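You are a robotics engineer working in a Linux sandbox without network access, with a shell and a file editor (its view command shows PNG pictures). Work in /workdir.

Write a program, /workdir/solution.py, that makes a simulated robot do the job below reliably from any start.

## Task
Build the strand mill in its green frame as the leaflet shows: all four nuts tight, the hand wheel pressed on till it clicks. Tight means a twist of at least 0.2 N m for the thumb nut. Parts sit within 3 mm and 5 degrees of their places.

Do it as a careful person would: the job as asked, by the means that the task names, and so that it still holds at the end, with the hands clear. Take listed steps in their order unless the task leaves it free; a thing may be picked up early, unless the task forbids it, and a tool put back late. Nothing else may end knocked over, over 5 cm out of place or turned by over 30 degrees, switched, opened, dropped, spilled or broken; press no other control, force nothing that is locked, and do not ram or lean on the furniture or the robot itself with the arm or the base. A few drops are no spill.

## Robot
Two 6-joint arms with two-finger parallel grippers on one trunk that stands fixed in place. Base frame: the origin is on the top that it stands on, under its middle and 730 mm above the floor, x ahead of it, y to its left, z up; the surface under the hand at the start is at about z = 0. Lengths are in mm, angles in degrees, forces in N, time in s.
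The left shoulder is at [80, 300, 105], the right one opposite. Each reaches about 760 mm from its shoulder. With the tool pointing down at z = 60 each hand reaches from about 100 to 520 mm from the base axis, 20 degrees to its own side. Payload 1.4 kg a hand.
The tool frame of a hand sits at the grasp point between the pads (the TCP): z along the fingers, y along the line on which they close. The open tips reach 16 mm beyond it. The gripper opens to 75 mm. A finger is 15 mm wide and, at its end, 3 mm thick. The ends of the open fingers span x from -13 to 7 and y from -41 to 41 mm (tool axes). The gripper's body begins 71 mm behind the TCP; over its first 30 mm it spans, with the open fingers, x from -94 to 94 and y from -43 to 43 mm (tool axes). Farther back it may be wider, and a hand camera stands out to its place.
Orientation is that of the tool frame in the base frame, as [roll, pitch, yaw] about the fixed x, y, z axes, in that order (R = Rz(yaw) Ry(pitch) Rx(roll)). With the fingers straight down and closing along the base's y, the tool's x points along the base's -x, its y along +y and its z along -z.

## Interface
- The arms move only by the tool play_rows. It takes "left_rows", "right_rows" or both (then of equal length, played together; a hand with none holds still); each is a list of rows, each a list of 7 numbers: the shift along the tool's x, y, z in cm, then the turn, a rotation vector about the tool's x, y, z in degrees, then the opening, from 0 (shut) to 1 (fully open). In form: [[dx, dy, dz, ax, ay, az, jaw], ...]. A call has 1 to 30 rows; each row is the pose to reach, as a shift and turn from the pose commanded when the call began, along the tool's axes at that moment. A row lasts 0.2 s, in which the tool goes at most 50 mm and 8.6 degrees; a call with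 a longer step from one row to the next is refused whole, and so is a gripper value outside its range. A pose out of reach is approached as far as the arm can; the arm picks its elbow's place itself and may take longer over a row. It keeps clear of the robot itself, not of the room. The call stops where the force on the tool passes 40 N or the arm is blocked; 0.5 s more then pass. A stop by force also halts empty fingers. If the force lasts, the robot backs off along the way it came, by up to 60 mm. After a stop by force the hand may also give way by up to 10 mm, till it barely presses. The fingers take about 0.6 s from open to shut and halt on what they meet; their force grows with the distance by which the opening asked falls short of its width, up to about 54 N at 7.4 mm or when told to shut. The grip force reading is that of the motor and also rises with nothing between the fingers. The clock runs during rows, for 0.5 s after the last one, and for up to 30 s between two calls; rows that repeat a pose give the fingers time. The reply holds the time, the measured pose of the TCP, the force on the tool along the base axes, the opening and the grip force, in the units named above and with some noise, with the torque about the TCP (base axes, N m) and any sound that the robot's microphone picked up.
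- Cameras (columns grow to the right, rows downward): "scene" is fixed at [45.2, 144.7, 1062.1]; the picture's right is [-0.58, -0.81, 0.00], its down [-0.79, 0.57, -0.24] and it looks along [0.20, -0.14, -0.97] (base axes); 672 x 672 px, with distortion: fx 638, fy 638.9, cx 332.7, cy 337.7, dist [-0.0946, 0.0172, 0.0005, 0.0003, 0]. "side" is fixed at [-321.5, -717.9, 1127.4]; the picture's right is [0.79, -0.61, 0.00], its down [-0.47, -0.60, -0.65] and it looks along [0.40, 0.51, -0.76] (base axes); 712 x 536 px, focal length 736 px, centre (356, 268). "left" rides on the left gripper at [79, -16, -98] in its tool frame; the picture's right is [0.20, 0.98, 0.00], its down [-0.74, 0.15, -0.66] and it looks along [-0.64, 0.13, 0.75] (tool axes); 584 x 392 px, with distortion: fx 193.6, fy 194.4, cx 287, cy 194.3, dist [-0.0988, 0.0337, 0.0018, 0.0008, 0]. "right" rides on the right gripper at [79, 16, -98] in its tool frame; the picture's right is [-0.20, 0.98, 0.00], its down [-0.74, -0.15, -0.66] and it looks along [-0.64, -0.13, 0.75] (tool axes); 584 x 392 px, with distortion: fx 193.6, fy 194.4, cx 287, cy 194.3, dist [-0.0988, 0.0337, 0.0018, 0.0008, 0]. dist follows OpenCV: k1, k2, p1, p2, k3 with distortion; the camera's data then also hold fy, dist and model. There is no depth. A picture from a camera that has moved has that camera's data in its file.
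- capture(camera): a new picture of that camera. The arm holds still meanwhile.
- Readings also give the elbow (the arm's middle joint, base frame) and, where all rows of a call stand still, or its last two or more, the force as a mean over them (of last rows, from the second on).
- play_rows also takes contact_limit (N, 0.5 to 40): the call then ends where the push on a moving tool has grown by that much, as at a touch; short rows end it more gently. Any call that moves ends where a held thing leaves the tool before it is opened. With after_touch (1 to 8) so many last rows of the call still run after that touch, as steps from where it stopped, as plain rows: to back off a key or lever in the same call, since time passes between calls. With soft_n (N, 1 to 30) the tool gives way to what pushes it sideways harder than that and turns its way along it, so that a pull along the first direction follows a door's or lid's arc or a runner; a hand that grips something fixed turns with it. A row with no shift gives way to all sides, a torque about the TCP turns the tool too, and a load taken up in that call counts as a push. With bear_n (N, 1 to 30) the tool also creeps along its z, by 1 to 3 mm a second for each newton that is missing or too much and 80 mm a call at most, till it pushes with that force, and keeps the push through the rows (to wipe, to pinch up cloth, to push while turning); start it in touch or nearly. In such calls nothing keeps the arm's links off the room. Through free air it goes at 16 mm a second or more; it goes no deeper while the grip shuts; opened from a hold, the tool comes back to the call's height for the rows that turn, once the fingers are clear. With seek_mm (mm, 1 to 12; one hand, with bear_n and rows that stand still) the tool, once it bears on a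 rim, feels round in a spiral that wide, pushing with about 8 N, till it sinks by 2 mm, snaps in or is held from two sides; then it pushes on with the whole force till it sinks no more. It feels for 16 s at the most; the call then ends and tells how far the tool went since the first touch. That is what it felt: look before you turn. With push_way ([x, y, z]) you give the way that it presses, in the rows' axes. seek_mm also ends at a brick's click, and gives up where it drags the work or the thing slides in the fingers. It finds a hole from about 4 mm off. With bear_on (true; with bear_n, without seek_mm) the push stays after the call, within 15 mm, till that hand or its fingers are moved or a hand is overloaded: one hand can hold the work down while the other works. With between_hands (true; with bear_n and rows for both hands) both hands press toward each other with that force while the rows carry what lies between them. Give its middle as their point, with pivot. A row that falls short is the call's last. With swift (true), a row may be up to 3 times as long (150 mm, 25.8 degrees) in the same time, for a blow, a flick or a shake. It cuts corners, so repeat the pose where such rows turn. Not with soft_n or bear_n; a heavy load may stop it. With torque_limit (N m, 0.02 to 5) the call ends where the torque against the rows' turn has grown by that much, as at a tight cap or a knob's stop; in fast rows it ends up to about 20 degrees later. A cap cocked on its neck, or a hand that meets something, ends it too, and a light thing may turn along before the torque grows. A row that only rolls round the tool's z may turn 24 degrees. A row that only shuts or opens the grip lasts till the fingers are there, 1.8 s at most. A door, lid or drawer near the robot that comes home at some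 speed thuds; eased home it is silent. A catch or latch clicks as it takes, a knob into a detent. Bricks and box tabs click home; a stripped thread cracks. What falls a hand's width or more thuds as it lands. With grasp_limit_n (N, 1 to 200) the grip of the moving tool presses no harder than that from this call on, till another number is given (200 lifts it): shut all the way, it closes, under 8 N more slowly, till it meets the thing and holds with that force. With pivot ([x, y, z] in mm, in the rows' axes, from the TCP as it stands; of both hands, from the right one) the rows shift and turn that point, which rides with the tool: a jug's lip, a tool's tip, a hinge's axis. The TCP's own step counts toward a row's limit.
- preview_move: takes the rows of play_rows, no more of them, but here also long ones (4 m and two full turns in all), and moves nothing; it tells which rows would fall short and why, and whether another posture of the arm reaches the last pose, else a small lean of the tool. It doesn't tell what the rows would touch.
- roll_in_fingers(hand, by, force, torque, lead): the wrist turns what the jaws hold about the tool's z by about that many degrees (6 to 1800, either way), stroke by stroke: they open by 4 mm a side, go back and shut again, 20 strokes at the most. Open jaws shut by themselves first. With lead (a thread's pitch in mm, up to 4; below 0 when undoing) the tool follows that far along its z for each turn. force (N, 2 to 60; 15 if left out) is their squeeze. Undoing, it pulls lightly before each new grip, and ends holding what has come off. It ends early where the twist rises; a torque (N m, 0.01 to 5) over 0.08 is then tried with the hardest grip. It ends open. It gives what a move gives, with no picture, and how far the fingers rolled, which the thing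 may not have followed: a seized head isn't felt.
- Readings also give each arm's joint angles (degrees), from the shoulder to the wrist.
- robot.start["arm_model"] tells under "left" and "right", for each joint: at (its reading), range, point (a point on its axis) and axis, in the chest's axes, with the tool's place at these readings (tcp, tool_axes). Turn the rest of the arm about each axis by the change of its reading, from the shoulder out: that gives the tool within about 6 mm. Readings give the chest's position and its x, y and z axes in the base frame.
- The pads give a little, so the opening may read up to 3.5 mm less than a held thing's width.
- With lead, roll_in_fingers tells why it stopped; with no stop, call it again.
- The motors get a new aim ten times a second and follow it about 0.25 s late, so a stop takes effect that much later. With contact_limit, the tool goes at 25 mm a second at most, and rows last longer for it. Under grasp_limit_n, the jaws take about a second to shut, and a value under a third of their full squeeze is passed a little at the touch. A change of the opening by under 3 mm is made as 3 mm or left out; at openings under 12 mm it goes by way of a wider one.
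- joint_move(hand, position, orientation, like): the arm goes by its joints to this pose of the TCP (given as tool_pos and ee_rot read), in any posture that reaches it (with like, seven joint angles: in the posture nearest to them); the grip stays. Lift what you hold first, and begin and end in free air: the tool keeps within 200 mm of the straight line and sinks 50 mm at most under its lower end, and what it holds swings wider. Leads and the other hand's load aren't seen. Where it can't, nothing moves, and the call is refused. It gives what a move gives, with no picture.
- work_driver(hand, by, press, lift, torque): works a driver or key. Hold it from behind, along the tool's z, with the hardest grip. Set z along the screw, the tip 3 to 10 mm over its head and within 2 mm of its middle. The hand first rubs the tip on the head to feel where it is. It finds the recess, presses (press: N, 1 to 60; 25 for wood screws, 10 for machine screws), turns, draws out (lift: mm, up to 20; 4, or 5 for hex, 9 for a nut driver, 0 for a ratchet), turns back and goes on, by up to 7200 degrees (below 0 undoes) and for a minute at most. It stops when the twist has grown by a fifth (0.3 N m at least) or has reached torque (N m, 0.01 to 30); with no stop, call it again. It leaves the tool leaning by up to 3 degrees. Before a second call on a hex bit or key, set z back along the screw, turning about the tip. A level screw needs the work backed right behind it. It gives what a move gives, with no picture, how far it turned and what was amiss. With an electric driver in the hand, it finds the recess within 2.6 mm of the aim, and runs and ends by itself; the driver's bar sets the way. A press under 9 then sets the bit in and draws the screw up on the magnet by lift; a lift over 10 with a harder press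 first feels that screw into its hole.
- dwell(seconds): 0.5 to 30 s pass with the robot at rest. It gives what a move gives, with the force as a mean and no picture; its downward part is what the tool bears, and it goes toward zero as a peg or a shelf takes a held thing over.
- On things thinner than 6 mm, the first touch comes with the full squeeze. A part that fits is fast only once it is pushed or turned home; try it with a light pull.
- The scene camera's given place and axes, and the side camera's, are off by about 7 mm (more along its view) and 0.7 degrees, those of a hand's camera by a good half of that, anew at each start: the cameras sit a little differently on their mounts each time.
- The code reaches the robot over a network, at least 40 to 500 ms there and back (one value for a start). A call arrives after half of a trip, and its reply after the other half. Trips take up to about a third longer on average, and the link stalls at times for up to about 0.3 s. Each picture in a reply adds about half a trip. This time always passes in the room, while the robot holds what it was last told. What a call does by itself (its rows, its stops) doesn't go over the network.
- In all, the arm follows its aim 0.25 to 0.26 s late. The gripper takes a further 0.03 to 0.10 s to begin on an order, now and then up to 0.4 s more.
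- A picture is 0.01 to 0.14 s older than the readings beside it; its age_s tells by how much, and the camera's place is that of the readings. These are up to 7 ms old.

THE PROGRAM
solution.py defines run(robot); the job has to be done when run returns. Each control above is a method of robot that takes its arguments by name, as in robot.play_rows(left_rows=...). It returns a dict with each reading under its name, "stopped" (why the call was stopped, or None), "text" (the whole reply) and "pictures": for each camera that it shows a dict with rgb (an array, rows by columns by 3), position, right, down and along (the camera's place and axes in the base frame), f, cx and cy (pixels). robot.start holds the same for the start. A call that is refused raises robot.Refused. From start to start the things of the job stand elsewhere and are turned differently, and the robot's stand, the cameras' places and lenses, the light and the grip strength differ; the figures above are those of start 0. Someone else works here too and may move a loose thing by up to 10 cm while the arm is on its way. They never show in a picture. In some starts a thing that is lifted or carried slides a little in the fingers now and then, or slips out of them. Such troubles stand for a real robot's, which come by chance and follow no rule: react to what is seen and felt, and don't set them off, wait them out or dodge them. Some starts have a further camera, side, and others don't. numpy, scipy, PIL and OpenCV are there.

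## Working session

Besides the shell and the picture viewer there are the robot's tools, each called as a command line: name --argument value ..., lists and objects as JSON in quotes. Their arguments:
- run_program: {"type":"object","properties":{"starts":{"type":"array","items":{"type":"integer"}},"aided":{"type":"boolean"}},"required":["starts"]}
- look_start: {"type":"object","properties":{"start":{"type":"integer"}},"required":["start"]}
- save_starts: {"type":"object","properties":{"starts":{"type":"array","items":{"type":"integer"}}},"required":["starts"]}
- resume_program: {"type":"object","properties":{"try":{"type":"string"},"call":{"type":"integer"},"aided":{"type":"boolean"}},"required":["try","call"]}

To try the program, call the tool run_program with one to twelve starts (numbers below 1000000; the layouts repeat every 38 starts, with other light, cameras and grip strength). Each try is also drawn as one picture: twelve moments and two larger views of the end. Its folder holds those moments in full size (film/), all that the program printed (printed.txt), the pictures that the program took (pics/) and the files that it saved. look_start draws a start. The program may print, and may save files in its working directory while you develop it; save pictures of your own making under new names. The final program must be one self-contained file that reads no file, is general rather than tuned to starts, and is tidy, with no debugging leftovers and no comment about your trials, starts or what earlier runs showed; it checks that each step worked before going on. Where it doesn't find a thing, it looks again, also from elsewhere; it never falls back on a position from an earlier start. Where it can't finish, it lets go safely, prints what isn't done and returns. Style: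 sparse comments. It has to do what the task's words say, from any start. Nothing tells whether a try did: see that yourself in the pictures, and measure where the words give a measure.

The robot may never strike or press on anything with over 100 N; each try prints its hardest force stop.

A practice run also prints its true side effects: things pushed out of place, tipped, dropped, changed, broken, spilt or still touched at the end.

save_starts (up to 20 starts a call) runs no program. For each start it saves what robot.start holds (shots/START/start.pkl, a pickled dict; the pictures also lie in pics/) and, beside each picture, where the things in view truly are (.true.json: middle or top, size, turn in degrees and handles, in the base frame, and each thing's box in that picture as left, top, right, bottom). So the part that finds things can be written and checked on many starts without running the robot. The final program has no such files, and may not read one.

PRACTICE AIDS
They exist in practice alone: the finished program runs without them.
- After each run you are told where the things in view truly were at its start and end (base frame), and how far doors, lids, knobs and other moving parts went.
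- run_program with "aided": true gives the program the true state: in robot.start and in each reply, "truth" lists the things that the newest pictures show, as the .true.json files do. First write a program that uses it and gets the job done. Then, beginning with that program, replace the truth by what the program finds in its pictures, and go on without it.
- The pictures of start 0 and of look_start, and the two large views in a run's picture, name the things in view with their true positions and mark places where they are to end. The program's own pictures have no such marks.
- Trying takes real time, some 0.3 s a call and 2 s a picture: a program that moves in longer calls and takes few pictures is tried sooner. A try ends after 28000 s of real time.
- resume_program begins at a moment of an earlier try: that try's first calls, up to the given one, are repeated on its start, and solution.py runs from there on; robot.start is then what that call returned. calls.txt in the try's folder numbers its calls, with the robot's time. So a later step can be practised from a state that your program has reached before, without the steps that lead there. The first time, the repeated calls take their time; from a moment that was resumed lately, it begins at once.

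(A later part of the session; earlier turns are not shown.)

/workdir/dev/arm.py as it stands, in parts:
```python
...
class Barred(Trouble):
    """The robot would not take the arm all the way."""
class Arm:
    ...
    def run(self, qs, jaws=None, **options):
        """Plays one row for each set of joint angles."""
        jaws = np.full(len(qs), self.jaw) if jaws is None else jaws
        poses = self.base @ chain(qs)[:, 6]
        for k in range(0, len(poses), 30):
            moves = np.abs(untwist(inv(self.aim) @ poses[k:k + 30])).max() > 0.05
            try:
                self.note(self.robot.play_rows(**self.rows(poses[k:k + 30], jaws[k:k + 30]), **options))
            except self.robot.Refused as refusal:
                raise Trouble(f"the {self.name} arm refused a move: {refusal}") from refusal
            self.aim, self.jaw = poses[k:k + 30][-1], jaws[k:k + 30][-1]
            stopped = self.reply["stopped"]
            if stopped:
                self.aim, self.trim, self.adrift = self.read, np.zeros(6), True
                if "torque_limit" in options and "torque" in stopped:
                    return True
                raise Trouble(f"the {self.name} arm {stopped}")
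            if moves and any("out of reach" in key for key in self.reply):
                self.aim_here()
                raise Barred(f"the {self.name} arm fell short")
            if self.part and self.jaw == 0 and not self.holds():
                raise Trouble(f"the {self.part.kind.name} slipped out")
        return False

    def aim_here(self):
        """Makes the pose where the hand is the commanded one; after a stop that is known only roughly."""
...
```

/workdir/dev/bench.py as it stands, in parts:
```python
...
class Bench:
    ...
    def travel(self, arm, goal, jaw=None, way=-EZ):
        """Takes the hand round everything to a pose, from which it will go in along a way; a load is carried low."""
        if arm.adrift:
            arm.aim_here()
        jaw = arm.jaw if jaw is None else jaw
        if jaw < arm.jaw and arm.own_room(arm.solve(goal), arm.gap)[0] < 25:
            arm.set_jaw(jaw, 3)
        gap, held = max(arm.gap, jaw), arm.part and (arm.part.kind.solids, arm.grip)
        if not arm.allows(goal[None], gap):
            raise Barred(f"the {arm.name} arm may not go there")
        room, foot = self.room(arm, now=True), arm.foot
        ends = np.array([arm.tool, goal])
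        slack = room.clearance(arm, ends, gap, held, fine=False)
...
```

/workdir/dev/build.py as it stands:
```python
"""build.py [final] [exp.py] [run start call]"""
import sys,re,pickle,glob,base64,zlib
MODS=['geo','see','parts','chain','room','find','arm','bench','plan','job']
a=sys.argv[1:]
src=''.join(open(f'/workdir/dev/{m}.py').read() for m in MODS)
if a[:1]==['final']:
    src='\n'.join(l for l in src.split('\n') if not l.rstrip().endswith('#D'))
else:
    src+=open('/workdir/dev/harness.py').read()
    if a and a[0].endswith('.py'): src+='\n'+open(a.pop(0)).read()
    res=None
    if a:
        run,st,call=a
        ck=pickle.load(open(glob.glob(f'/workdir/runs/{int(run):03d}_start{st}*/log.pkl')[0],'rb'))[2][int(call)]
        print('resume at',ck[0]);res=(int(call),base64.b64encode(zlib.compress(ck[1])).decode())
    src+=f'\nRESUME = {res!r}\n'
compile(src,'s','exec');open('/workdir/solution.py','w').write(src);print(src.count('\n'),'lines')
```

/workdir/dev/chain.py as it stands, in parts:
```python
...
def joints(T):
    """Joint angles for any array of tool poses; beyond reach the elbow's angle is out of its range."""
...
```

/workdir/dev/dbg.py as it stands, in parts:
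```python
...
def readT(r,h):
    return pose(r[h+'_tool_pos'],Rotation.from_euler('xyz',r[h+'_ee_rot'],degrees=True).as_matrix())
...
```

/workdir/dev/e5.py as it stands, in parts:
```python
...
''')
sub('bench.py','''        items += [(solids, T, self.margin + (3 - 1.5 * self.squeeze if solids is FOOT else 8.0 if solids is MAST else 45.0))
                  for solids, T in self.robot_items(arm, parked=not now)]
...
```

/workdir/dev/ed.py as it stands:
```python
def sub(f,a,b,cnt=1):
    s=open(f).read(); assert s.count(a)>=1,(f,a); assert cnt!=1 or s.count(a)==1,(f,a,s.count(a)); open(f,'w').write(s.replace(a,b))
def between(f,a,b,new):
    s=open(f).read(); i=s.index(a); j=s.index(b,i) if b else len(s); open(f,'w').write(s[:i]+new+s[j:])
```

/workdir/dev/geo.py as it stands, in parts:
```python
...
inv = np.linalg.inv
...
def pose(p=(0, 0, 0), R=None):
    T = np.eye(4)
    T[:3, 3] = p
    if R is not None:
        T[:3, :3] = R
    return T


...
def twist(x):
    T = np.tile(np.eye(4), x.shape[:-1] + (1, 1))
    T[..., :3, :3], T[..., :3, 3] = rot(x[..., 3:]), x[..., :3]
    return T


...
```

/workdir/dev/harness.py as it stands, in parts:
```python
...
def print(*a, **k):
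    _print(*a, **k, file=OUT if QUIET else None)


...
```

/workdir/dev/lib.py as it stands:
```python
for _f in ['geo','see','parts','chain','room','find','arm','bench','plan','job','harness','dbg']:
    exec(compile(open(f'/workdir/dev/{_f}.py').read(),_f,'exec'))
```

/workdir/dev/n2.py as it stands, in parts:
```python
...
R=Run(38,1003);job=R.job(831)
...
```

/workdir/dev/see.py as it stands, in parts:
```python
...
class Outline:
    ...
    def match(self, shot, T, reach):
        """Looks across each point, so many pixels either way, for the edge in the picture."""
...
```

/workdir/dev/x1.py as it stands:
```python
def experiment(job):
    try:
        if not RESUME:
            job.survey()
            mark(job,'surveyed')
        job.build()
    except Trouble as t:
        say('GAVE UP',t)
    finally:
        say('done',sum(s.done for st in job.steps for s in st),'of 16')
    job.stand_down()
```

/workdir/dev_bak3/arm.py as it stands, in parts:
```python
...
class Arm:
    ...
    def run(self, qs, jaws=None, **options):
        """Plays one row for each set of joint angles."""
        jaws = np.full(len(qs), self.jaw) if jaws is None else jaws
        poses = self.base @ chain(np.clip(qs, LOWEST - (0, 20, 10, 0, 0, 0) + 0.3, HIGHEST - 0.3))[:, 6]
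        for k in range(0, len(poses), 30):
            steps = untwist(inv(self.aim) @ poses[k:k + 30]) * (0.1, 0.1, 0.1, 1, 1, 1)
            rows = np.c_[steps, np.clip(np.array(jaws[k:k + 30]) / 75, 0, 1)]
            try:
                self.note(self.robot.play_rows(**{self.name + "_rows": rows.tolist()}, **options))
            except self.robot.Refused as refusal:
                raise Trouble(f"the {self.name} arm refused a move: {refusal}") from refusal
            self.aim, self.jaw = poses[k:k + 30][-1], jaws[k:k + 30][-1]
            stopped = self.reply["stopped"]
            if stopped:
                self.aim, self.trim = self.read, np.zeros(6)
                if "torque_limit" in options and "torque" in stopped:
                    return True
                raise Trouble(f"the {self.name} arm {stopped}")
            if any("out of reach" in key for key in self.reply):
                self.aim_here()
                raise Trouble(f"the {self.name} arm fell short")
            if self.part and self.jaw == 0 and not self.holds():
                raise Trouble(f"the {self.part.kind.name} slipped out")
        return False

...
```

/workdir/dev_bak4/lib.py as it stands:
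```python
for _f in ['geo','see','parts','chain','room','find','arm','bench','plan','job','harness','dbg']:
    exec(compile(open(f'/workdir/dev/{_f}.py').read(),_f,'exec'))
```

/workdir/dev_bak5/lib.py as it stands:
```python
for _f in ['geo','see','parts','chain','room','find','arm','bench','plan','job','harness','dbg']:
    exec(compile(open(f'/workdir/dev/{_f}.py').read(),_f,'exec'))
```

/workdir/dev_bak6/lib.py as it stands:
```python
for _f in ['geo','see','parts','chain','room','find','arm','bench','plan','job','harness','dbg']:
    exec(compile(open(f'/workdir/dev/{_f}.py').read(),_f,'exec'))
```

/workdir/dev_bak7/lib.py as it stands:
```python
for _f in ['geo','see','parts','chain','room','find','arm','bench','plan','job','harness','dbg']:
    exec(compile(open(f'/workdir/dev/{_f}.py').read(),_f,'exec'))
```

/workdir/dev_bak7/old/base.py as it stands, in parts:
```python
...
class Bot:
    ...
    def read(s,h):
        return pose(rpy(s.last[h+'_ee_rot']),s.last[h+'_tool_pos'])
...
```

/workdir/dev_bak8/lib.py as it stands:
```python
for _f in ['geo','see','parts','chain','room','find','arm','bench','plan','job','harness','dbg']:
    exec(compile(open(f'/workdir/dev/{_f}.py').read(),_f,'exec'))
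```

```bash
cd /workdir/dev; cat > q3.py <<'EOF'
exec(open('/workdir/dev/lib.py').read())
for d in sorted(glob.glob('/workdir/runs/04[014]_start*')):
    run,st=d.split('/')[-1].split('_start')
    try:R=Run(run,st)
    except Exception as e: print(d,e);continue
    if 0 not in R.log: continue
    J=R.job(min(R.check))
    out=[]
    for a in J.arms:
        h=a.name
        aim=readT(R.log[0][2],h);bad=[];oor=[]
        for m in sorted(R.log)[1:]:
            nm,k,x=R.log[m]
            if nm=='joint_move' and k['hand']==h:
                aim=pose(k['position'],Rotation.from_euler('xyz',k['orientation'],degrees=True).as_matrix())
            if h+'_rows' in k and nm=='play_rows':
                r=np.array(k[h+'_rows'])[-1]
                aim=aim@twist(r[:6]*(10,10,10,1,1,1))
                rd=readT(x,h)
                if x['stopped']:aim=rd
                if any('out of reach' in q for q in x): oor.append((m,np.abs(np.array(k[h+'_rows'])[:,:6]).max()<.005))
                dq=np.abs(joints(inv(a.base)@aim)-joints(inv(a.base)@rd)).max()
                if x[h+'_finger_force']<2 and len(k[h+'_rows'])>8 and dq>2: bad.append((m,round(dq,1)))
        out.append((h,len(bad),bad[:3],[(m,bool(s)) for m,s in oor][:5]))
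    print(run,st,out)
EOF
python3 q3.py | sed 's/np.float64//g' | cut -c1-330
```

```text
Traceback (most recent call last):
  File "/workdir/dev/q3.py", line 7, in <module>
    J=R.job(min(R.check))
            ~~~^^^^^^^^^
ValueError: min() iterable argument is empty
```

```bash
cd /workdir/dev; sed -i 's/if 0 not in R.log: continue/if 0 not in R.log or not R.check: continue/' q3.py; python3 q3.py | sed 's/np.float64//g' | cut -c1-330
```

```text
041 1003 [('left', 0, [], []), ('right', 6, [(807, (3.0)), (813, (3.2)), (823, (3.1))], [(807, False), (813, False), (823, False), (833, False)])]
041 1007 [('left', 0, [], []), ('right', 0, [], [])]
041 139 [('left', 0, [], []), ('right', 9, [(607, (2.2)), (783, (44.7)), (789, (45.9))], [(783, False), (789, False), (795, False), (801, False), (807, False)])]
041 70 [('left', 0, [], []), ('right', 0, [], [])]
041 80 [('left', 0, [], [(671, True)]), ('right', 0, [], [])]
041 93 [('left', 0, [], []), ('right', 0, [], [])]
041 95 [('left', 1, [(3, (2.1))], []), ('right', 0, [], [])]
041 98 [('left', 0, [], []), ('right', 0, [], [])]
044 112 [('left', 43, [(128, (11.7)), (163, (5.0)), (165, (3.8))], [(125, True)]), ('right', 0, [], [])]
044 116 [('left', 0, [], []), ('right', 0, [], [])]
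044 120 [('left', 0, [], [(658, True)]), ('right', 0, [], [])]
044 122 [('left', 0, [], []), ('right', 0, [], [])]
044 129 [('left', 0, [], []), ('right', 0, [], [])]
044 131 [('left', 0, [], []), ('right', 0, [], [])]
044 135 [('left', 1, [(1, (2.6))], []), ('right', 0, [], [])]
044 177 [('left', 1, [(330, (2.2))], []), ('right', 0, [], [])]
```

```bash
cd /workdir/dev; cat > e7.py <<'EOF'
from ed import *
sub('arm.py','''            if moves and any("out of reach" in key for key in self.reply):
                self.aim_here()
                raise Barred(f"the {self.name} arm fell short")
''','''            if any("out of reach" in key for key in self.reply):
                self.adrift = True
                if moves:
                    self.aim_here()
                    raise Barred(f"the {self.name} arm fell short")
''')
sub('bench.py','''        if arm.adrift:
            arm.aim_here()
''','''        if arm.adrift or not arm.part and np.abs(arm.aimed - arm.q).max() > 2.5:
            arm.aim_here()
''')
EOF
python3 e7.py; python3 build.py x1.py; grep -n "upper left brass\|doubt\|TROUBLE\|wheel\|push " ../runs/044_start122/out.txt | cut -c1-200 | head -70
```

```text
2556 lines
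27:  spot hand wheel [ 67.95 -90.44  24.5 ] m79 s0.96 h0.70 5
28:part hand wheel [ 67.95 -90.44  24.5 ] -5 1.0 0.96 0.70 5
277:plan brass block [-33.86 133.66  13.  ] left upper left brass block 5 9.0
285:plan brass block [-33.74 132.99  13.  ] left upper left brass block 5 9.0
305:upper left brass block left felt [ 0.23 -0.41  0.  ] 294
308:  check upper left brass block 0.52 a0.74 n64 [ 0.19  0.46 11.12] 298
309:>> doubt upper left brass block 0.52 n64 [ 0.19  0.46 11.12] 298
311:  check upper left brass block 0.18 a0.56 n18 [ 0.3  -0.03  1.62] 300
312:>> doubt upper left brass block 0.18 n18 [ 0.3  -0.03  1.62] 300
314:  check upper left brass block 0.27 a0.61 n28 [ 0.13 -0.12  6.41] 302
315:>> doubt upper left brass block 0.27 n28 [ 0.13 -0.12  6.41] 302
316:>> TROUBLE 302 the upper left brass block is not in its place
354:plan brass block [  0.39  44.04 126.55] left upper left brass block 12 6.0
373:upper left brass block left felt [1.01 0.61 0.  ] 361
377:  check upper left brass block 0.83 a0.89 n66 [ 0.14 -0.04 -1.62] 366
383:  review hand wheel [ 67.95 -90.44  24.5 ] 0.24
413:  review hand wheel [ 65.15 -93.15  24.5 ] 0.26
688:plan hand wheel [ 65.15 -93.15  24.5 ] right hand wheel 10 0.0
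690:  locate hand wheel 0.86 a0.87 n125 s3.7 True 914 [ 1.37 -0.23  0.06] [-0.14  0.05 -2.16 -0.04 -0.12  0.01]
691:  review hand wheel [ 68.2  -90.53  24.5 ] 0.34
693:plan hand wheel [ 68.2  -90.53  24.5 ] right hand wheel 10 0.0
694:  locate hand wheel 0.60 a0.84 n128 s2.3 True 916 [ 0.28 -0.19  0.09] [-0.88  0.06 -1.12  0.01 -0.1   0.02]
695:  locate hand wheel 0.61 a0.86 n141 s0.3 True 919 [-0.26  0.05  0.18] [-0.03 -0.03 -0.03 -0.03  0.03  0.03]
696:  locate hand wheel 0.53 a0.81 n125 s1.5 True 921 [0.18 0.67 0.01] [-0.04  0.06 -0.03  0.05  0.21 -0.05]
710:hand wheel right felt [ 2.77  0.   -2.3 ] 938
712:  push 3.0 [ -2.4 -13.7   0.3] [ 0.08 -0.03  0.02] [ 6.01 -8.45 -4.58] [] 940
713:  push 5.5 [ -3.4 -20.1   3.7] [ 0.15  0.01 -0.02] [ 5.68 -7.92 -4.83] [] 941
714:  push 8.0 [ -3.7 -19.   -1.9] [ 0.08 -0.1   0.  ] [ 5.84 -7.98 -4.76] [] 942
715:  push 10.5 [ -4.9 -24.5   1.4] [ 0.13 -0.02 -0.02] [ 5.52 -6.99 -4.84] [] 943
716:  push 13.0 [ -3.2 -26.2   2. ] [ 0.13 -0.04 -0.05] [ 5.64 -6.67 -5.23] [] 944
717:  push 15.5 [  1.7 -24.3  -1.8] [ 0.09 -0.03 -0.02] [ 6.61 -5.89 -6.15] [] 945
718:  push 18.0 [ -9.3 -26.9   9.2] [-1.49  0.48 -1.43] [ 6.71 -5.48 -6.55] [] 946
719:  push 20.5 [ -0.1 -26.8  -2.9] [-0.07  0.09 -0.39] [ 6.27 -4.57 -5.9 ] [] 947
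720:  push 23.0 [ 6.7 -4.  -2.8] [ 0.    0.03 -0.3 ] [ 1.49  3.23 -0.71] [] 948
721:  push 25.5 [ 9.5 -7.4 -3.1] [-0.14  0.04 -0.19] [ 0.69  4.74 -0.17] [] 949
722:  push 28.0 [11.1 -8.5 -2.2] [-0.09  0.04 -0.06] [ 0.3   5.18 -0.05] [] 950
723:  push 30.5 [  7.  -12.4  -5.2] [-0.24 -0.01 -0.16] [0.19 6.31 0.33] [] 951
724:  push 33.0 [ 13.  -13.8  -6.7] [-0.15  0.03 -0.01] [-0.64  6.91  0.65] [] 952
725:  push 35.5 [  8.9 -16.   -4.1] [-0.26  0.03 -0.23] [-1.04  7.34  0.67] [] 953
726:wheel [] [  8.9 -16.   -4.1] push 35.5 [-1.04  7.34  0.67]
727:>> TROUBLE 954 the hand wheel does not click
729:>> slid hand wheel 957 [-0.21 -0.2  -1.87 -1.11 -3.49  1.15]
730:>> set down hand wheel [ -81.98 -177.49] -5 966
732:plan hand wheel [ -81.98 -177.49   24.5 ] right hand wheel 11 0.0
734:  locate hand wheel 0.79 a0.82 n116 s2.9 True 971 [-1.12 -0.03  0.07] [-0.25  0.01 -1.65  0.01 -0.05 -0.01]
735:  review hand wheel [ -81.9  -179.46   24.5 ] 0.44
737:plan hand wheel [ -81.9  -179.46   24.5 ] right hand wheel 11 0.0
738:  locate hand wheel 0.96 a0.96 n153 s0.6 True 973 [-1.72  0.52  0.3 ] [-0.33 -0.12  0.36  0.01 -0.05  0.02]
739:  locate hand wheel 0.95 a0.95 n153 s0.2 True 977 [-0.16 -0.05 -0.21] [-0.07 -0.03  0.04 -0.   -0.03 -0.  ]
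740:  locate hand wheel 0.90 a0.95 n179 s0.7 True 980 [-0.67  1.03 -0.08] [-0.01 -0.16  0.13 -0.01 -0.05 -0.01]
753:hand wheel right felt [-0.63  0.    0.1 ] 1036
760:  push 3.0 [-3.1 -5.6  0.7] [ 0.06 -0.04  0.02] [-1.27  2.61 -1.08] [] 1043
761:  push 5.5 [-1.8 -8.7 -1. ] [ 0.1  -0.03  0.08] [-1.71  3.21 -0.52] [] 1044
762:  push 8.0 [ -0.9 -14.6   1.7] [ 0.09 -0.05  0.12] [-2.16  4.09 -0.45] [] 1045
763:  push 10.5 [ -1.9 -16.1   1. ] [ 0.03 -0.02  0.09] [-2.55  4.51 -0.35] [] 1046
765:  push 13.0 [  0.3 -19.7   1. ] [ 0.07 -0.02  0.12] [-2.93  5.8   0.31] ['snap'] 1047
766:wheel ['snap'] [  0.3 -19.7   1. ] push 15.5 [-2.93  5.8   0.31]
```

run_program --starts '[150,152,153,155,157,159,161,162]' --aided true

```text
start 150: the program ran to its end; ended at 1707 s after 990 calls; force stops 0; side effects: none; picture: runs/045_start150/film.png
truly, at the start (base frame, mm): brass bearing block middle [434.0, 199.0, 13.0], turned -113.0 degrees; black spacer block middle [108.0, -58.0, 16.0], turned 174.0 degrees; brass bearing block middle [314.0, 135.0, 13.0], turned -57.0 degrees; brass bearing block middle [181.0, 45.0, 13.0], turned -45.0 degrees; black spacer block middle [184.0, 201.0, 16.0], turned -37.0 degrees; brass bearing block middle [425.0, 102.0, 13.0], turned -68.0 degrees; steel roller middle [253.0, 334.0, 25.0], turned 0.0 degrees; red rubber roller middle [317.0, 345.0, 25.0], turned 0.0 degrees; clamp bar middle [365.0, -146.0, 18.0], turned -90.0 degrees; clamp bar middle [365.0, -204.0, 18.0], turned -90.0 degrees; blue strand guide middle [335.0, -310.0, 46.0], turned -90.0 degrees; thumb nut middle [198.0, -65.0, 8.0], turned -39.0 degrees; thumb nut middle [73.0, 66.0, 8.0], turned -141.0 degrees; thumb nut middle [205.0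, 150.0, 8.0], turned -87.0 degrees; thumb nut middle [466.0, -220.0, 8.0], turned 12.0 degrees; wooden hand wheel middle [68.0, -138.0, 16.0], turned 54.0 degrees
truly, at the end (base frame, mm): brass bearing block middle [335.0, 55.0, 58.0], turned -90.0 degrees; black spacer block middle [335.0, -35.0, 87.0], turned 90.0 degrees; brass bearing block middle [335.0, -35.0, 115.0], turned -90.0 degrees; brass bearing block middle [335.0, -35.0, 58.0], turned -90.0 degrees; black spacer block middle [335.0, 55.0, 87.0], turned -90.0 degrees; brass bearing block middle [335.0, 55.0, 115.0], turned -90.0 degrees; steel roller middle [335.0, 1.0, 71.0], turned 0.0 degrees; red rubber roller middle [335.0, 11.0, 102.0], turned -180.0 degrees; clamp bar middle [335.0, 55.0, 132.0], turned -91.0 degrees; clamp bar middle [336.0, -36.0, 132.0], turned -90.0 degrees; blue strand guide middle [277.0, 10.0, 57.0], turned 90.0 degrees; thumb nut middle [309.0, 55.0, 144.0], turned -86.0 degrees; thumb nut middle [361.0, -35.0, 144.0], turned 20.0 degrees; thumb nut middle [309.0, -35.0, 144.0], turned -120.0 degrees; thumb nut middle [361.0, 55.0, 144.0], turned -82.0 degrees; wooden hand wheel middle [335.0, -69.0, 71.0], turned -180.0 degrees
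TROUBLE 132 the spacer block does not lie as it did
forget spacer block [-227.67  -67.31   15.5 ] 139
part spacer block [-155.1   -32.63   15.5 ] 77 1.0 0.91 0.78 139
set down brass block [-30.14 185.62] -5 304
barred 881 [  9.41   1.43 -14.68  -0.82   0.23   0.83]
TROUBLE 881 the right hand does not get to the hand wheel
!sound 957 snap
done 16 of 16
calls 990 cpu 65

start 152: the program ran to its end; ended at 1878 s after 926 calls; force stops 0; side effects: none; picture: runs/045_start152/film.png
truly, at the start (base frame, mm): brass bearing block middle [187.0, 70.0, 13.0], turned -85.0 degrees; black spacer block middle [121.0, 129.0, 16.0], turned -109.0 degrees; brass bearing block middle [382.0, 41.0, 13.0], turned -79.0 degrees; brass bearing block middle [121.0, 46.0, 13.0], turned 6.0 degrees; black spacer block middle [95.0, -152.0, 16.0], turned 145.0 degrees; brass bearing block middle [285.0, 135.0, 13.0], turned -94.0 degrees; steel roller middle [253.0, 234.0, 25.0], turned 0.0 degrees; red rubber roller middle [317.0, 245.0, 25.0], turned 0.0 degrees; clamp bar middle [365.0, -246.0, 18.0], turned -90.0 degrees; clamp bar middle [365.0, -304.0, 18.0], turned -90.0 degrees; blue strand guide middle [335.0, -410.0, 46.0], turned -90.0 degrees; thumb nut middle [493.0, -278.0, 8.0], turned 157.0 degrees; thumb nut middle [406.0, -181.0, 8.0], turned -20.0 degrees; thumb nut middle [241.0, 37.0, 8.0], turned 27.0 degrees; thumb nut middle [132.0, -243.0, 8.0], turned 78.0 degrees; wooden hand wheel middle [228.0, -381.0, 16.0], turned -35.0 degrees
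truly, at the end (base frame, mm): brass bearing block middle [335.0, -135.0, 58.0], turned -90.0 degrees; black spacer block middle [335.0, -45.0, 87.0], turned 90.0 degrees; brass bearing block middle [335.0, -135.0, 115.0], turned -90.0 degrees; brass bearing block middle [335.0, -45.0, 58.0], turned -90.0 degrees; black spacer block middle [335.0, -135.0, 87.0], turned 90.0 degrees; brass bearing block middle [335.0, -45.0, 115.0], turned -90.0 degrees; steel roller middle [335.0, -99.0, 71.0], turned -180.0 degrees; red rubber roller middle [335.0, -91.0, 102.0], turned 0.0 degrees; clamp bar middle [334.0, -45.0, 132.0], turned -91.0 degrees; clamp bar middle [334.0, -136.0, 132.0], turned -90.0 degrees; blue strand guide middle [277.0, -90.0, 57.0], turned 90.0 degrees; thumb nut middle [309.0, -135.0, 144.0], turned 124.0 degrees; thumb nut middle [361.0, -45.0, 144.0], turned -164.0 degrees; thumb nut middle [361.0, -135.0, 144.0], turned -24.0 degrees; thumb nut middle [309.0, -45.0, 144.0], turned -179.0 degrees; wooden hand wheel middle [335.0, -169.0, 71.0], turned 180.0 degrees
peck back left thumb nut [0. 0.] [ 0.16 -0.02] -0.6 636
peck back left thumb nut [ 0.  -1.5] [ 1.04 -0.71] 0.1 640
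peck back left thumb nut [-1.   1.5] [-0.17  1.58] 1.0 643
peck back left thumb nut [1.5 1. ] [3.09 1.19] 1.1 646
peck back left thumb nut [-1.  -1.5] [ 0.21 -1.88] 0.3 650
!sound 892 snap
done 16 of 16
calls 926 cpu 54

start 153: the program ran to its end; ended at 2218 s after 1059 calls; force stops 0; side effects: none; picture: runs/045_start153/film.png
truly, at the start (base frame, mm): brass bearing block middle [171.0, 30.0, 13.0], turned -66.0 degrees; black spacer block middle [427.0, 75.0, 16.0], turned 49.0 degrees; brass bearing block middle [341.0, 169.0, 13.0], turned -119.0 degrees; brass bearing block middle [225.0, 134.0, 13.0], turned 13.0 degrees; black spacer block middle [96.0, 22.0, 16.0], turned -149.0 degrees; brass bearing block middle [425.0, 214.0, 13.0], turned -82.0 degrees; steel roller middle [253.0, 334.0, 25.0], turned 0.0 degrees; red rubber roller middle [317.0, 345.0, 25.0], turned 0.0 degrees; clamp bar middle [365.0, -146.0, 18.0], turned -90.0 degrees; clamp bar middle [365.0, -204.0, 18.0], turned -90.0 degrees; blue strand guide middle [335.0, -310.0, 46.0], turned -90.0 degrees; thumb nut middle [189.0, -294.0, 8.0], turned -147.0 degrees; thumb nut middle [423.0, -9.0, 8.0], turned 77.0 degrees; thumb nut middle [244.0, -107.0, 8.0], turned 5.0 degrees; thumb nut middle [278.0, -304.0, 8.0], turned 15.0 degrees; wooden hand wheel middle [102.0, -119.0, 16.0], turned -178.0 degrees
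truly, at the end (base frame, mm): brass bearing block middle [335.0, -35.0, 58.0], turned 90.0 degrees; black spacer block middle [335.0, -35.0, 87.0], turned -90.0 degrees; brass bearing block middle [335.0, -35.0, 115.0], turned -90.0 degrees; brass bearing block middle [335.0, 55.0, 58.0], turned 90.0 degrees; black spacer block middle [335.0, 55.0, 87.0], turned 90.0 degrees; brass bearing block middle [335.0, 55.0, 115.0], turned -90.0 degrees; steel roller middle [335.0, 1.0, 71.0], turned -180.0 degrees; red rubber roller middle [335.0, 10.0, 102.0], turned 180.0 degrees; clamp bar middle [334.0, -36.0, 132.0], turned -90.0 degrees; clamp bar middle [334.0, 55.0, 132.0], turned 90.0 degrees; blue strand guide middle [277.0, 10.0, 57.0], turned 90.0 degrees; thumb nut middle [361.0, -35.0, 144.0], turned -58.0 degrees; thumb nut middle [361.0, 55.0, 144.0], turned 116.0 degrees; thumb nut middle [309.0, 55.0, 144.0], turned -39.0 degrees; thumb nut middle [309.0, -35.0, 144.0], turned -103.0 degrees; wooden hand wheel middle [335.0, -69.0, 71.0], turned 180.0 degrees
doubt lower left brass block 0.22 n14 [-0.05  0.05 -0.89] 58
set down brass block [-190.39  -50.43] -3 79
!stopped 131 stopped in row 6 (left hand): the held thing left the tool; the commanded pose is now the measured o
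TROUBLE 131 the left arm stopped in row 6 (left hand): the held thing left the tool; the commanded pos
forget steel roller [-20.53 290.68 142.28] 131
part steel roller [-59.88 335.98  21.21] -6 1.0 0.56 0.71 134
set down spacer block [-190.67   -0.43] -5 228
rocked right spacer block 3 25 1.4 261
!stopped 385 stopped in row 7 (right hand): the held thing left the tool; the commanded pose is now the measured 
!sound 385 thud
TROUBLE 385 the right arm stopped in row 7 (right hand): the held thing left the tool; the commanded p
forget clamp bar [  31.83 -154.    170.81] 385
part clamp bar [-152.97 -279.72    4.  ] 24 1.0 0.61 0.76 388
set down clamp bar [-165.26  -75.29] -1 451
TROUBLE 621 the right hand does not get to the thumb nut
peck hand wheel [0. 0.] [-1.35 -1.56] -4.3 995
!sound 1011 snap
peck strand guide [0. 0.] [ 0.06 -0.2 ] -0.9 1040
peck strand guide [-1.  1.] [-1.15  0.79] -0.7 1044
peck strand guide [1. 1.] [0.08 0.65] -0.5 1048
done 16 of 16
calls 1059 cpu 87

start 155: the program ran to its end; ended at 1741 s after 1012 calls; force stops 0; side effects: none; picture: runs/045_start155/film.png
truly, at the start (base frame, mm): brass bearing block middle [383.0, 419.0, 13.0], turned -139.0 degrees; black spacer block middle [166.0, 208.0, 16.0], turned -63.0 degrees; brass bearing block middle [457.0, 274.0, 13.0], turned -147.0 degrees; brass bearing block middle [462.0, 202.0, 13.0], turned 20.0 degrees; black spacer block middle [501.0, 235.0, 16.0], turned 53.0 degrees; brass bearing block middle [571.0, 242.0, 13.0], turned -102.0 degrees; steel roller middle [557.0, 411.0, 25.0], turned -45.0 degrees; red rubber roller middle [610.0, 373.0, 25.0], turned -45.0 degrees; clamp bar middle [296.0, -8.0, 18.0], turned -135.0 degrees; clamp bar middle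 [255.0, -49.0, 18.0], turned -135.0 degrees; blue strand guide middle [159.0, -103.0, 46.0], turned -135.0 degrees; thumb nut middle [190.0, 360.0, 8.0], turned 107.0 degrees; thumb nut middle [303.0, 338.0, 8.0], turned 9.0 degrees; thumb nut middle [205.0, -216.0, 8.0], turned -92.0 degrees; thumb nut middle [254.0, 172.0, 8.0], turned 159.0 degrees; wooden hand wheel middle [87.0, 121.0, 16.0], turned -98.0 degrees
truly, at the end (base frame, mm): brass bearing block middle [354.0, 92.0, 58.0], turned -135.0 degrees; black spacer block middle [418.0, 156.0, 87.0], turned -135.0 degrees; brass bearing block middle [353.0, 92.0, 115.0], turned -135.0 degrees; brass bearing block middle [418.0, 156.0, 58.0], turned 45.0 degrees; black spacer block middle [354.0, 92.0, 87.0], turned 45.0 degrees; brass bearing block middle [417.0, 156.0, 115.0], turned -135.0 degrees; steel roller middle [379.0, 117.0, 71.0], turned 135.0 degrees; red rubber roller middle [385.0, 123.0, 102.0], turned -45.0 degrees; clamp bar middle [418.0, 156.0, 132.0], turned -135.0 degrees; clamp bar middle [353.0, 92.0, 132.0], turned -135.0 degrees; blue strand guide middle [344.0, 165.0, 57.0], turned 45.0 degrees; thumb nut middle [372.0, 74.0, 144.0], turned -58.0 degrees; thumb nut middle [335.0, 110.0, 144.0], turned -52.0 degrees; thumb nut middle [436.0, 137.0, 144.0], turned -11.0 degrees; thumb nut middle [399.0, 174.0, 144.0], turned 104.0 degrees; wooden hand wheel middle [330.0, 68.0, 71.0], turned -45.0 degrees
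peck front left thumb nut [0. 0.] [ 1.18 -0.01] 0.1 551
set down thumb nut [ -95.88 -260.73] -3 809
!sound 973 snap
done 16 of 16
calls 1012 cpu 59

start 157: the program ran to its end; ended at 1657 s after 953 calls; force stops 0; side effects: none; picture: runs/045_start157/film.png
truly, at the start (base frame, mm): brass bearing block middle [162.0, 188.0, 13.0], turned -76.0 degrees; black spacer block middle [429.0, -55.0, 16.0], turned 8.0 degrees; brass bearing block middle [410.0, 230.0, 13.0], turned -71.0 degrees; brass bearing block middle [393.0, 320.0, 13.0], turned 120.0 degrees; black spacer block middle [214.0, 34.0, 16.0], turned -168.0 degrees; brass bearing block middle [263.0, 269.0, 13.0], turned -128.0 degrees; steel roller middle [253.0, 384.0, 25.0], turned 0.0 degrees; red rubber roller middle [317.0, 395.0, 25.0], turned 0.0 degrees; clamp bar middle [365.0, -96.0, 18.0], turned -90.0 degrees; clamp bar middle [365.0, -154.0, 18.0], turned -90.0 degrees; blue strand guide middle [335.0, -260.0, 46.0], turned -90.0 degrees; thumb nut middle [451.0, -208.0, 8.0], turned -44.0 degrees; thumb nut middle [298.0, -348.0, 8.0], turned 6.0 degrees; thumb nut middle [259.0, -227.0, 8.0], turned 45.0 degrees; thumb nut middle [185.0, 92.0, 8.0], turned -119.0 degrees; wooden hand wheel middle [248.0, -71.0, 16.0], turned 91.0 degrees
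truly, at the end (base frame, mm): brass bearing block middle [335.0, 105.0, 58.0], turned -90.0 degrees; black spacer block middle [335.0, 15.0, 87.0], turned 90.0 degrees; brass bearing block middle [335.0, 105.0, 115.0], turned -90.0 degrees; brass bearing block middle [335.0, 15.0, 58.0], turned 90.0 degrees; black spacer block middle [335.0, 105.0, 87.0], turned -90.0 degrees; brass bearing block middle [335.0, 15.0, 115.0], turned -90.0 degrees; steel roller middle [335.0, 51.0, 71.0], turned -180.0 degrees; red rubber roller middle [335.0, 61.0, 102.0], turned 180.0 degrees; clamp bar middle [334.0, 105.0, 132.0], turned -90.0 degrees; clamp bar middle [334.0, 16.0, 132.0], turned -90.0 degrees; blue strand guide middle [277.0, 60.0, 57.0], turned -90.0 degrees; thumb nut middle [361.0, 105.0, 144.0], turned -151.0 degrees; thumb nut middle [361.0, 15.0, 144.0], turned -81.0 degrees; thumb nut middle [309.0, 15.0, 144.0], turned 15.0 degrees; thumb nut middle [309.0, 105.0, 144.0], turned -139.0 degrees; wooden hand wheel middle [336.0, -19.0, 71.0], turned 0.0 degrees
doubt lower left brass block 0.22 n12 [-0.04  0.37 -0.81] 69
set down spacer block [-141.83 -193.86] -3 204
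!sound 921 snap
done 16 of 16
calls 953 cpu 65

start 159: the program ran to its end; ended at 1725 s after 944 calls; force stops 0; side effects: none; picture: runs/045_start159/film.png
truly, at the start (base frame, mm): brass bearing block middle [202.0, -88.0, 13.0], turned -110.0 degrees; black spacer block middle [428.0, 343.0, 16.0], turned -171.0 degrees; brass bearing block middle [429.0, 100.0, 13.0], turned -65.0 degrees; brass bearing block middle [303.0, 203.0, 13.0], turned -142.0 degrees; black spacer block middle [384.0, 188.0, 16.0], turned 155.0 degrees; brass bearing block middle [237.0, 184.0, 13.0], turned -127.0 degrees; steel roller middle [253.0, 384.0, 25.0], turned 0.0 degrees; red rubber roller middle [317.0, 395.0, 25.0], turned 0.0 degrees; clamp bar middle [365.0, -96.0, 18.0], turned -90.0 degrees; clamp bar middle [365.0, -154.0, 18.0], turned -90.0 degrees; blue strand guide middle [335.0, -260.0, 46.0], turned -90.0 degrees; thumb nut middle [121.0, -99.0, 8.0], turned 48.0 degrees; thumb nut middle [492.0, -231.0, 8.0], turned 48.0 degrees; thumb nut middle [317.0, -327.0, 8.0], turned -150.0 degrees; thumb nut middle [136.0, -49.0, 8.0], turned 18.0 degrees; wooden hand wheel middle [153.0, -171.0, 16.0], turned 68.0 degrees
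truly, at the end (base frame, mm): brass bearing block middle [335.0, 105.0, 58.0], turned -90.0 degrees; black spacer block middle [335.0, 105.0, 87.0], turned 90.0 degrees; brass bearing block middle [335.0, 15.0, 115.0], turned 90.0 degrees; brass bearing block middle [335.0, 15.0, 58.0], turned -90.0 degrees; black spacer block middle [335.0, 15.0, 87.0], turned -90.0 degrees; brass bearing block middle [335.0, 105.0, 115.0], turned -90.0 degrees; steel roller middle [335.0, 51.0, 71.0], turned 180.0 degrees; red rubber roller middle [335.0, 61.0, 102.0], turned 180.0 degrees; clamp bar middle [335.0, 106.0, 132.0], turned -90.0 degrees; clamp bar middle [335.0, 16.0, 132.0], turned -90.0 degrees; blue strand guide middle [277.0, 60.0, 57.0], turned -90.0 degrees; thumb nut middle [361.0, 105.0, 144.0], turned -177.0 degrees; thumb nut middle [361.0, 15.0, 144.0], turned -55.0 degrees; thumb nut middle [309.0, 15.0, 144.0], turned 155.0 degrees; thumb nut middle [309.0, 105.0, 144.0], turned 164.0 degrees; wooden hand wheel middle [335.0, -19.0, 71.0], turned 180.0 degrees
doubt lower left brass block 0.22 n13 [-0.06  0.24 -1.  ] 60
set down brass block [ 21.85 188.24] -5 293
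peck front right thumb nut [0. 0.] [ 0.6  -1.46] 0.5 641
peck front right thumb nut [0. 1.] [0.26 0.87] 0.4 645
!sound 910 snap
done 16 of 16
calls 944 cpu 56

start 161: the program ran to its end; ended at 1707 s after 968 calls; force stops 0; side effects: none; picture: runs/045_start161/film.png
truly, at the start (base frame, mm): brass bearing block middle [264.0, -35.0, 13.0], turned 21.0 degrees; black spacer block middle [107.0, 445.0, 16.0], turned -115.0 degrees; brass bearing block middle [293.0, 294.0, 13.0], turned -104.0 degrees; brass bearing block middle [398.0, 505.0, 13.0], turned -101.0 degrees; black spacer block middle [425.0, 56.0, 16.0], turned 134.0 degrees; brass bearing block middle [361.0, 288.0, 13.0], turned -57.0 degrees; steel roller middle [253.0, 434.0, 25.0], turned 0.0 degrees; red rubber roller middle [317.0, 445.0, 25.0], turned 0.0 degrees; clamp bar middle [365.0, -46.0, 18.0], turned -90.0 degrees; clamp bar middle [365.0, -104.0, 18.0], turned -90.0 degrees; blue strand guide middle [335.0, -210.0, 46.0], turned -90.0 degrees; thumb nut middle [318.0, 238.0, 8.0], turned -51.0 degrees; thumb nut middle [219.0, 171.0, 8.0], turned 148.0 degrees; thumb nut middle [434.0, 190.0, 8.0], turned -132.0 degrees; thumb nut middle [103.0, -63.0, 8.0], turned 12.0 degrees; wooden hand wheel middle [240.0, -110.0, 16.0], turned 24.0 degrees
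truly, at the end (base frame, mm): brass bearing block middle [335.0, 155.0, 58.0], turned 90.0 degrees; black spacer block middle [335.0, 65.0, 87.0], turned 90.0 degrees; brass bearing block middle [335.0, 155.0, 115.0], turned -90.0 degrees; brass bearing block middle [335.0, 65.0, 58.0], turned -90.0 degrees; black spacer block middle [335.0, 155.0, 87.0], turned 90.0 degrees; brass bearing block middle [335.0, 65.0, 115.0], turned -90.0 degrees; steel roller middle [335.0, 101.0, 71.0], turned 0.0 degrees; red rubber roller middle [335.0, 111.0, 102.0], turned 180.0 degrees; clamp bar middle [334.0, 155.0, 132.0], turned -89.0 degrees; clamp bar middle [335.0, 65.0, 132.0], turned -90.0 degrees; blue strand guide middle [277.0, 110.0, 57.0], turned -90.0 degrees; thumb nut middle [361.0, 65.0, 144.0], turned -90.0 degrees; thumb nut middle [309.0, 65.0, 144.0], turned -173.0 degrees; thumb nut middle [361.0, 155.0, 144.0], turned -85.0 degrees; thumb nut middle [309.0, 155.0, 144.0], turned 111.0 degrees; wooden hand wheel middle [335.0, 31.0, 71.0], turned 0.0 degrees
set down steel roller [ 79.05 259.17] -5 151
peck hand wheel [0. 0.] [ 4.97 -0.8 ] -5.7 915
!sound 933 snap
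done 16 of 16
calls 968 cpu 68

start 162: the program ran to its end; ended at 1823 s after 986 calls; force stops 0; side effects: none; picture: runs/045_start162/film.png
truly, at the start (base frame, mm): brass bearing block middle [201.0, 252.0, 13.0], turned 38.0 degrees; black spacer block middle [145.0, -108.0, 16.0], turned -10.0 degrees; brass bearing block middle [285.0, 19.0, 13.0], turned -91.0 degrees; brass bearing block middle [255.0, 122.0, 13.0], turned -151.0 degrees; black spacer block middle [320.0, 98.0, 16.0], turned -21.0 degrees; brass bearing block middle [386.0, 73.0, 13.0], turned -121.0 degrees; steel roller middle [253.0, 234.0, 25.0], turned 0.0 degrees; red rubber roller middle [317.0, 245.0, 25.0], turned 0.0 degrees; clamp bar middle [365.0, -246.0, 18.0], turned -90.0 degrees; clamp bar middle [365.0, -304.0, 18.0], turned -90.0 degrees; blue strand guide middle [335.0, -410.0, 46.0], turned -90.0 degrees; thumb nut middle [183.0, -284.0, 8.0], turned -128.0 degrees; thumb nut middle [468.0, -313.0, 8.0], turned 13.0 degrees; thumb nut middle [423.0, 4.0, 8.0], turned 2.0 degrees; thumb nut middle [439.0, -227.0, 8.0], turned 137.0 degrees; wooden hand wheel middle [214.0, -47.0, 16.0], turned -79.0 degrees
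truly, at the end (base frame, mm): brass bearing block middle [335.0, -45.0, 58.0], turned -90.0 degrees; black spacer block middle [335.0, -45.0, 87.0], turned 90.0 degrees; brass bearing block middle [335.0, -45.0, 115.0], turned -90.0 degrees; brass bearing block middle [335.0, -135.0, 58.0], turned 90.0 degrees; black spacer block middle [335.0, -135.0, 87.0], turned -90.0 degrees; brass bearing block middle [335.0, -135.0, 115.0], turned -90.0 degrees; steel roller middle [335.0, -99.0, 71.0], turned 180.0 degrees; red rubber roller middle [335.0, -89.0, 102.0], turned 180.0 degrees; clamp bar middle [334.0, -45.0, 132.0], turned -90.0 degrees; clamp bar middle [336.0, -134.0, 132.0], turned -90.0 degrees; blue strand guide middle [276.0, -90.0, 57.0], turned 90.0 degrees; thumb nut middle [361.0, -45.0, 144.0], turned 33.0 degrees; thumb nut middle [361.0, -135.0, 144.0], turned -38.0 degrees; thumb nut middle [309.0, -135.0, 144.0], turned -18.0 degrees; thumb nut middle [309.0, -45.0, 144.0], turned 98.0 degrees; wooden hand wheel middle [335.0, -169.0, 71.0], turned 180.0 degrees
set down brass block [-149.61  160.07] -5 89
peck front left thumb nut [0. 0.] [ 0.14 -1.28] 1.2 635
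peck front left thumb nut [0. 1.] [ 1.24 -0.04] 1.4 638
peck front left thumb nut [-1.   0.5] [0.11 0.68] 1.1 641
peck front left thumb nut [-1.5 -0.5] [-0.96 -0.07] 0.2 645
peck hand wheel [0. 0.] [ 2.38 -1.16] -5.9 887
TROUBLE 895 the hand wheel does not click
set down hand wheel [-199.61  159.71] -3 905
!sound 947 snap
peck strand guide [0. 0.] [ 0.13 -0.62] -2.2 974
done 16 of 16
calls 986 cpu 63
```

```bash
cd /workdir/dev; awk '/^plan hand wheel/{f=1} f' ../runs/045_start162/out.txt | grep -v "review\|locate" | cut -c1-150 | head -64; python3 - <<'EOF'
exec(open('/workdir/dev/lib.py').read())
R=Run(45,162)
for n in sorted(R.log,reverse=True):
    t=[x for x in R.log[n][2].get('truth') or [] if 'nut' in x['name'] or 'wheel' in x['name']]
    if len(t)>3: print(n,t[0],t[-1]);break
EOF
```

```text
plan hand wheel [-121.67   43.2    24.5 ] right hand wheel 10 0.0
  recognise 860 [('hand ', '0.57/66', '1.0'), ('hand ', '0.59/41', '1.0')]
# 860 done t=1640
plan hand wheel [-121.29   43.08   24.5 ] right hand wheel 10 0.0
  gap 52.1 54 57.2
  grip 0.40 n81 s1.6 873 [-0.56 -0.08  0.79 -0.14 -0.23  0.11] free 0.40 n81 [-0.65 -0.15  1.01 -0.21 -0.34  0.17]
  frame right 0.87 n183 s1.5 True 878 [-0.09 -0.14  0.81  0.    0.01 -0.16]
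  grip 0.51 n108 s0.6 878 [ 0.23 -0.01 -0.45 -0.06 -0.01  0.04] free 0.52 n109 [ 0.31  0.   -0.58 -0.15 -0.06  0.11]
  hover 31 -> [ 1.94 -0.59 -0.64 -0.42 -0.15 -0.09]
  frame right 0.89 n193 s2.5 True 881 [-0.93 -0.15 -0.24 -0.1  -0.17 -0.03]
  grip 0.48 n104 s1.2 881 [ 0.33 -0.13 -0.32 -0.14  0.02  0.12] free 0.49 n107 [ 0.4  -0.13 -0.44 -0.28 -0.06  0.23]
  hover 20 -> [ 1.06 -0.26  0.89 -0.15 -0.15 -0.08]
  press 16.0 lag [-0.7  -0.4  -0.23] force [ 0.4 -2.1  1.5] 882
  press 13.5 lag [-0.73  0.3  -0.28] force [ 0.4 -1.   0.5] 883
  press 11.0 lag [-1.62  1.32 -0.3 ] force [ 1.1 -1.9 -1.5] 884
  press 8.5 lag [-1.98  1.92 -0.37] force [ 0.2 -7.8 -0.1] 885
  press 6.0 lag [-2.17  3.82  0.16] force [ -4.1 -12.5   3. ] 886
  press 3.5 lag [-3.08  5.62  0.9 ] force [ -6.1 -18.3   2.3] 887
>> peck hand wheel [0. 0.] [ 2.38 -1.16] -5.9 887
  press 16.0 lag [-1.83  2.56 -0.17] force [ 0.2  0.2 -2.1] 889
  press 13.5 lag [-0.05  0.02 -0.33] force [ 1.3 -0.8 -0.6] 890
  press 11.0 lag [-0.77  0.25 -0.81] force [-0.2 -3.1 -1.3] 891
  press 8.5 lag [-1.96  1.36  0.35] force [-0.3 -3.8 -0.7] 892
  press 6.0 lag [-2.84  2.57  1.09] force [-4.7 -7.   4. ] 893
hand wheel right felt [ 1.66  0.   -2.41] 893
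  press 4.0 lag [-0.17  3.06  0.2 ] force [-24.3 -14.5  23.1] 894
wheel [] [-24.3 -14.5  23.1] push 3.0 [ 1.84 -7.06 -2.6 ]
>> TROUBLE 895 the hand wheel does not click
  grip 0.39 n87 s2.7 898 [-0.17  0.12 -1.46 -0.04  0.66  0.01] free 0.44 n97 [ 0.09  0.27 -1.95 -0.14  1.23  0.07]
>> set down hand wheel [-199.61  159.71] -3 905
# 908 done t=1706
plan hand wheel [-199.61  159.71   24.5 ] right hand wheel 12 0.0
  recognise 910 [('hand ', '0.47/56', '1.0'), ('hand ', '0.47/51', '1.0'), ('hand ', '0.27/19', '0.7')]
  recognise 912 [('hand ', '0.47/56 0.54/68', '1.0'), ('hand ', '0.54/69 0.47/51', '1.0'), ('hand ', '0.54/62 0.47/51', '1.0')]
# 912 done t=1712
plan hand wheel [-198.71  163.39   24.5 ] right hand wheel 12 0.0
  gap 51.8 54 56.6
  grip 0.85 n149 s0.7 922 [ 0.47  0.09 -0.2  -0.02  0.05 -0.  ] free 0.85 n150 [ 0.47  0.1  -0.22 -0.04  0.12 -0.01]
  frame right 0.52 n116 s1.8 True 927 [-0.35 -0.78  0.36  0.07  0.1  -0.14]
  grip 0.69 n118 s0.8 927 [-0.11 -0.01  0.74  0.01  0.09  0.01] free 0.69 n118 [-0.14 -0.    0.76  0.03  0.24  0.02]
  hover 31 -> [ 0.71  1.45 -0.61 -0.27 -0.51 -0.15]
  frame right 0.53 n126 s1.6 True 932 [-0.06 -0.48 -0.07  0.02  0.07 -0.03]
  grip 0.71 n118 s0.5 932 [-0.13  0.    0.27  0.02  0.1   0.01] free 0.71 n119 [-0.16  0.01  0.27  0.04  0.26  0.02]
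  hover 20 -> [-0.01  1.01  1.06 -0.24 -0.25 -0.04]
  press 16.0 lag [ 0.68  0.19 -0.15] force [ 2.6 -1.6 -0.6] 933
  press 13.5 lag [ 0.37 -0.22  0.62] force [ 0.7 -1.2 -2.1] 934
  press 11.0 lag [ 0.62 -0.76  0.32] force [ 3.  -2.1 -0.5] 935
  press 8.5 lag [ 0.39 -0.6   0.44] force [ 2.6 -1.9 -0.5] 936
hand wheel right felt [0.01 0.   0.04] 936
  press 4.0 lag [0.21 0.68 0.14] force [ 2.1 -2.   0.4] 937
  press 2.0 lag [0.17 1.11 0.37] force [ 3.5 -1.8  0.4] 938
  press 0.0 lag [0.23 0.08 0.26] force [ 3.  -1.3 -0.2] 939
  press -2.0 lag [0.21 0.72 0.92] force [ 2.5 -1.8  0.3] 940
  press -4.0 lag [0.24 0.78 0.73] force [ 3.4 -3.5  0.2] 941
  press -6.0 lag [0.43 2.16 0.39] force [ 2.9 -6.9  1.4] 942
  press -8.0 lag [0.31 3.69 0.48] force [-0.8 -8.2  2.5] 943
  push 3.0 [  0.3 -10.9   1.2] [ 0.24 -0.02  0.  ] [-0.08  5.17 -0.13] [] 944
  push 5.5 [ -1.8 -10.4  -0.1] [ 0.15 -0.07 -0.02] [0.04 5.65 0.17] [] 945
  push 8.0 [  2.2 -15.7   1.7] [ 0.16  0.02 -0.03] [-0.15  6.17  0.43] [] 946
>> !sound 947 snap
  push 10.5 [ -2.5 -17.1   4.2] [ 0.05 -0.07 -0.04] [0.04 7.65 0.47] ['snap'] 947
wheel ['snap'] [ -2.5 -17.1   4.2] push 13.0 [0.04 7.65 0.47]
# 950 done t=1768
plan strand guide [   0.77 -320.1    46.  ] right strand guide 3 0.0
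986 {'name': 'thumb nut', 'centre': [361.0, -45.0, 144.0], 'size': [26.0, 26.0, 16.0], 'yaw': 33.0, 'tilt': 0, 'foot_top_z': [136.0, 152.0]} {'name': 'wooden hand wheel', 'centre': [335.0, -169.0, 71.0], 'size': [54.0, 54.0, 32.0], 'yaw': 180.0, 'tilt': 90, 'foot_top_z': [40.0, 102.0]}
```

```bash
cd /workdir/dev; cat > q4.py <<'EOF'
import glob,re
for f in sorted(glob.glob('/workdir/runs/04[0145]_start*/out.txt')):
    L=open(f).read().split('\n')
    on=False;seq=[];res=[]
    for l in L:
        if l.startswith('plan hand wheel'): on=True
        if l.startswith('plan strand'): on=False
        if not on: continue
        m=re.match(r'  press ([\d.-]+) lag \[([^\]]*)\] force \[([^\]]*)\]',l)
        if m:
            lag=[float(x) for x in m[2].split()];F=[float(x) for x in m[3].split()]
            seq.append('%.1f'%lag[1])
        elif 'peck' in l: res.append(' '.join(seq)+' PECK');seq=[]
        elif 'felt' in l: seq.append('|')
        elif l.startswith('wheel'): res.append(' '.join(seq)+(' OK' if 'snap' in l else ' FAIL'));seq=[]
    if len(res)>1 or any(float(x)>1.6 for r in res for x in r.split('|')[0].split()[-1:]): print(f.split('/')[3],' ;; '.join(res))
EOF
python3 q4.py | cut -c1-420
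```

```text
041_start80 0.8 0.6 0.9 1.9 2.3 | 0.5 0.5 0.2 1.1 1.4 3.1 OK
044_start120 0.6 0.3 0.6 1.7 1.7 | 0.5 0.3 0.2 1.5 2.9 OK
044_start122 0.2 -0.2 0.3 1.4 3.0 | 4.4 FAIL ;; 0.4 1.2 -0.2 0.4 | 0.9 0.9 1.1 1.4 2.4 3.6 OK
044_start129 0.8 0.2 1.9 4.0 PECK ;; 2.4 1.0 1.7 3.8 5.9 PECK ;; 2.1 2.0 2.2 2.9 1.7 | 2.0 1.3 1.6 2.5 OK
045_start150 1.4 0.9 1.1 1.1 1.7 | 1.9 1.6 2.4 1.6 1.8 2.7 OK
045_start153 -0.1 0.1 0.9 2.6 4.7 PECK ;; 1.9 0.6 0.9 1.6 0.9 | 0.3 0.4 0.9 1.4 2.9 OK
045_start161 0.5 0.7 1.9 2.0 3.9 5.8 PECK ;; 2.0 1.6 1.3 2.7 3.2 3.6 | 2.2 2.0 2.8 OK
045_start162 -0.4 0.3 1.3 1.9 3.8 5.6 PECK ;; 2.6 0.0 0.2 1.4 2.6 | 3.1 FAIL ;; 0.2 -0.2 -0.8 -0.6 | 0.7 1.1 0.1 0.7 0.8 2.2 3.7 OK
```

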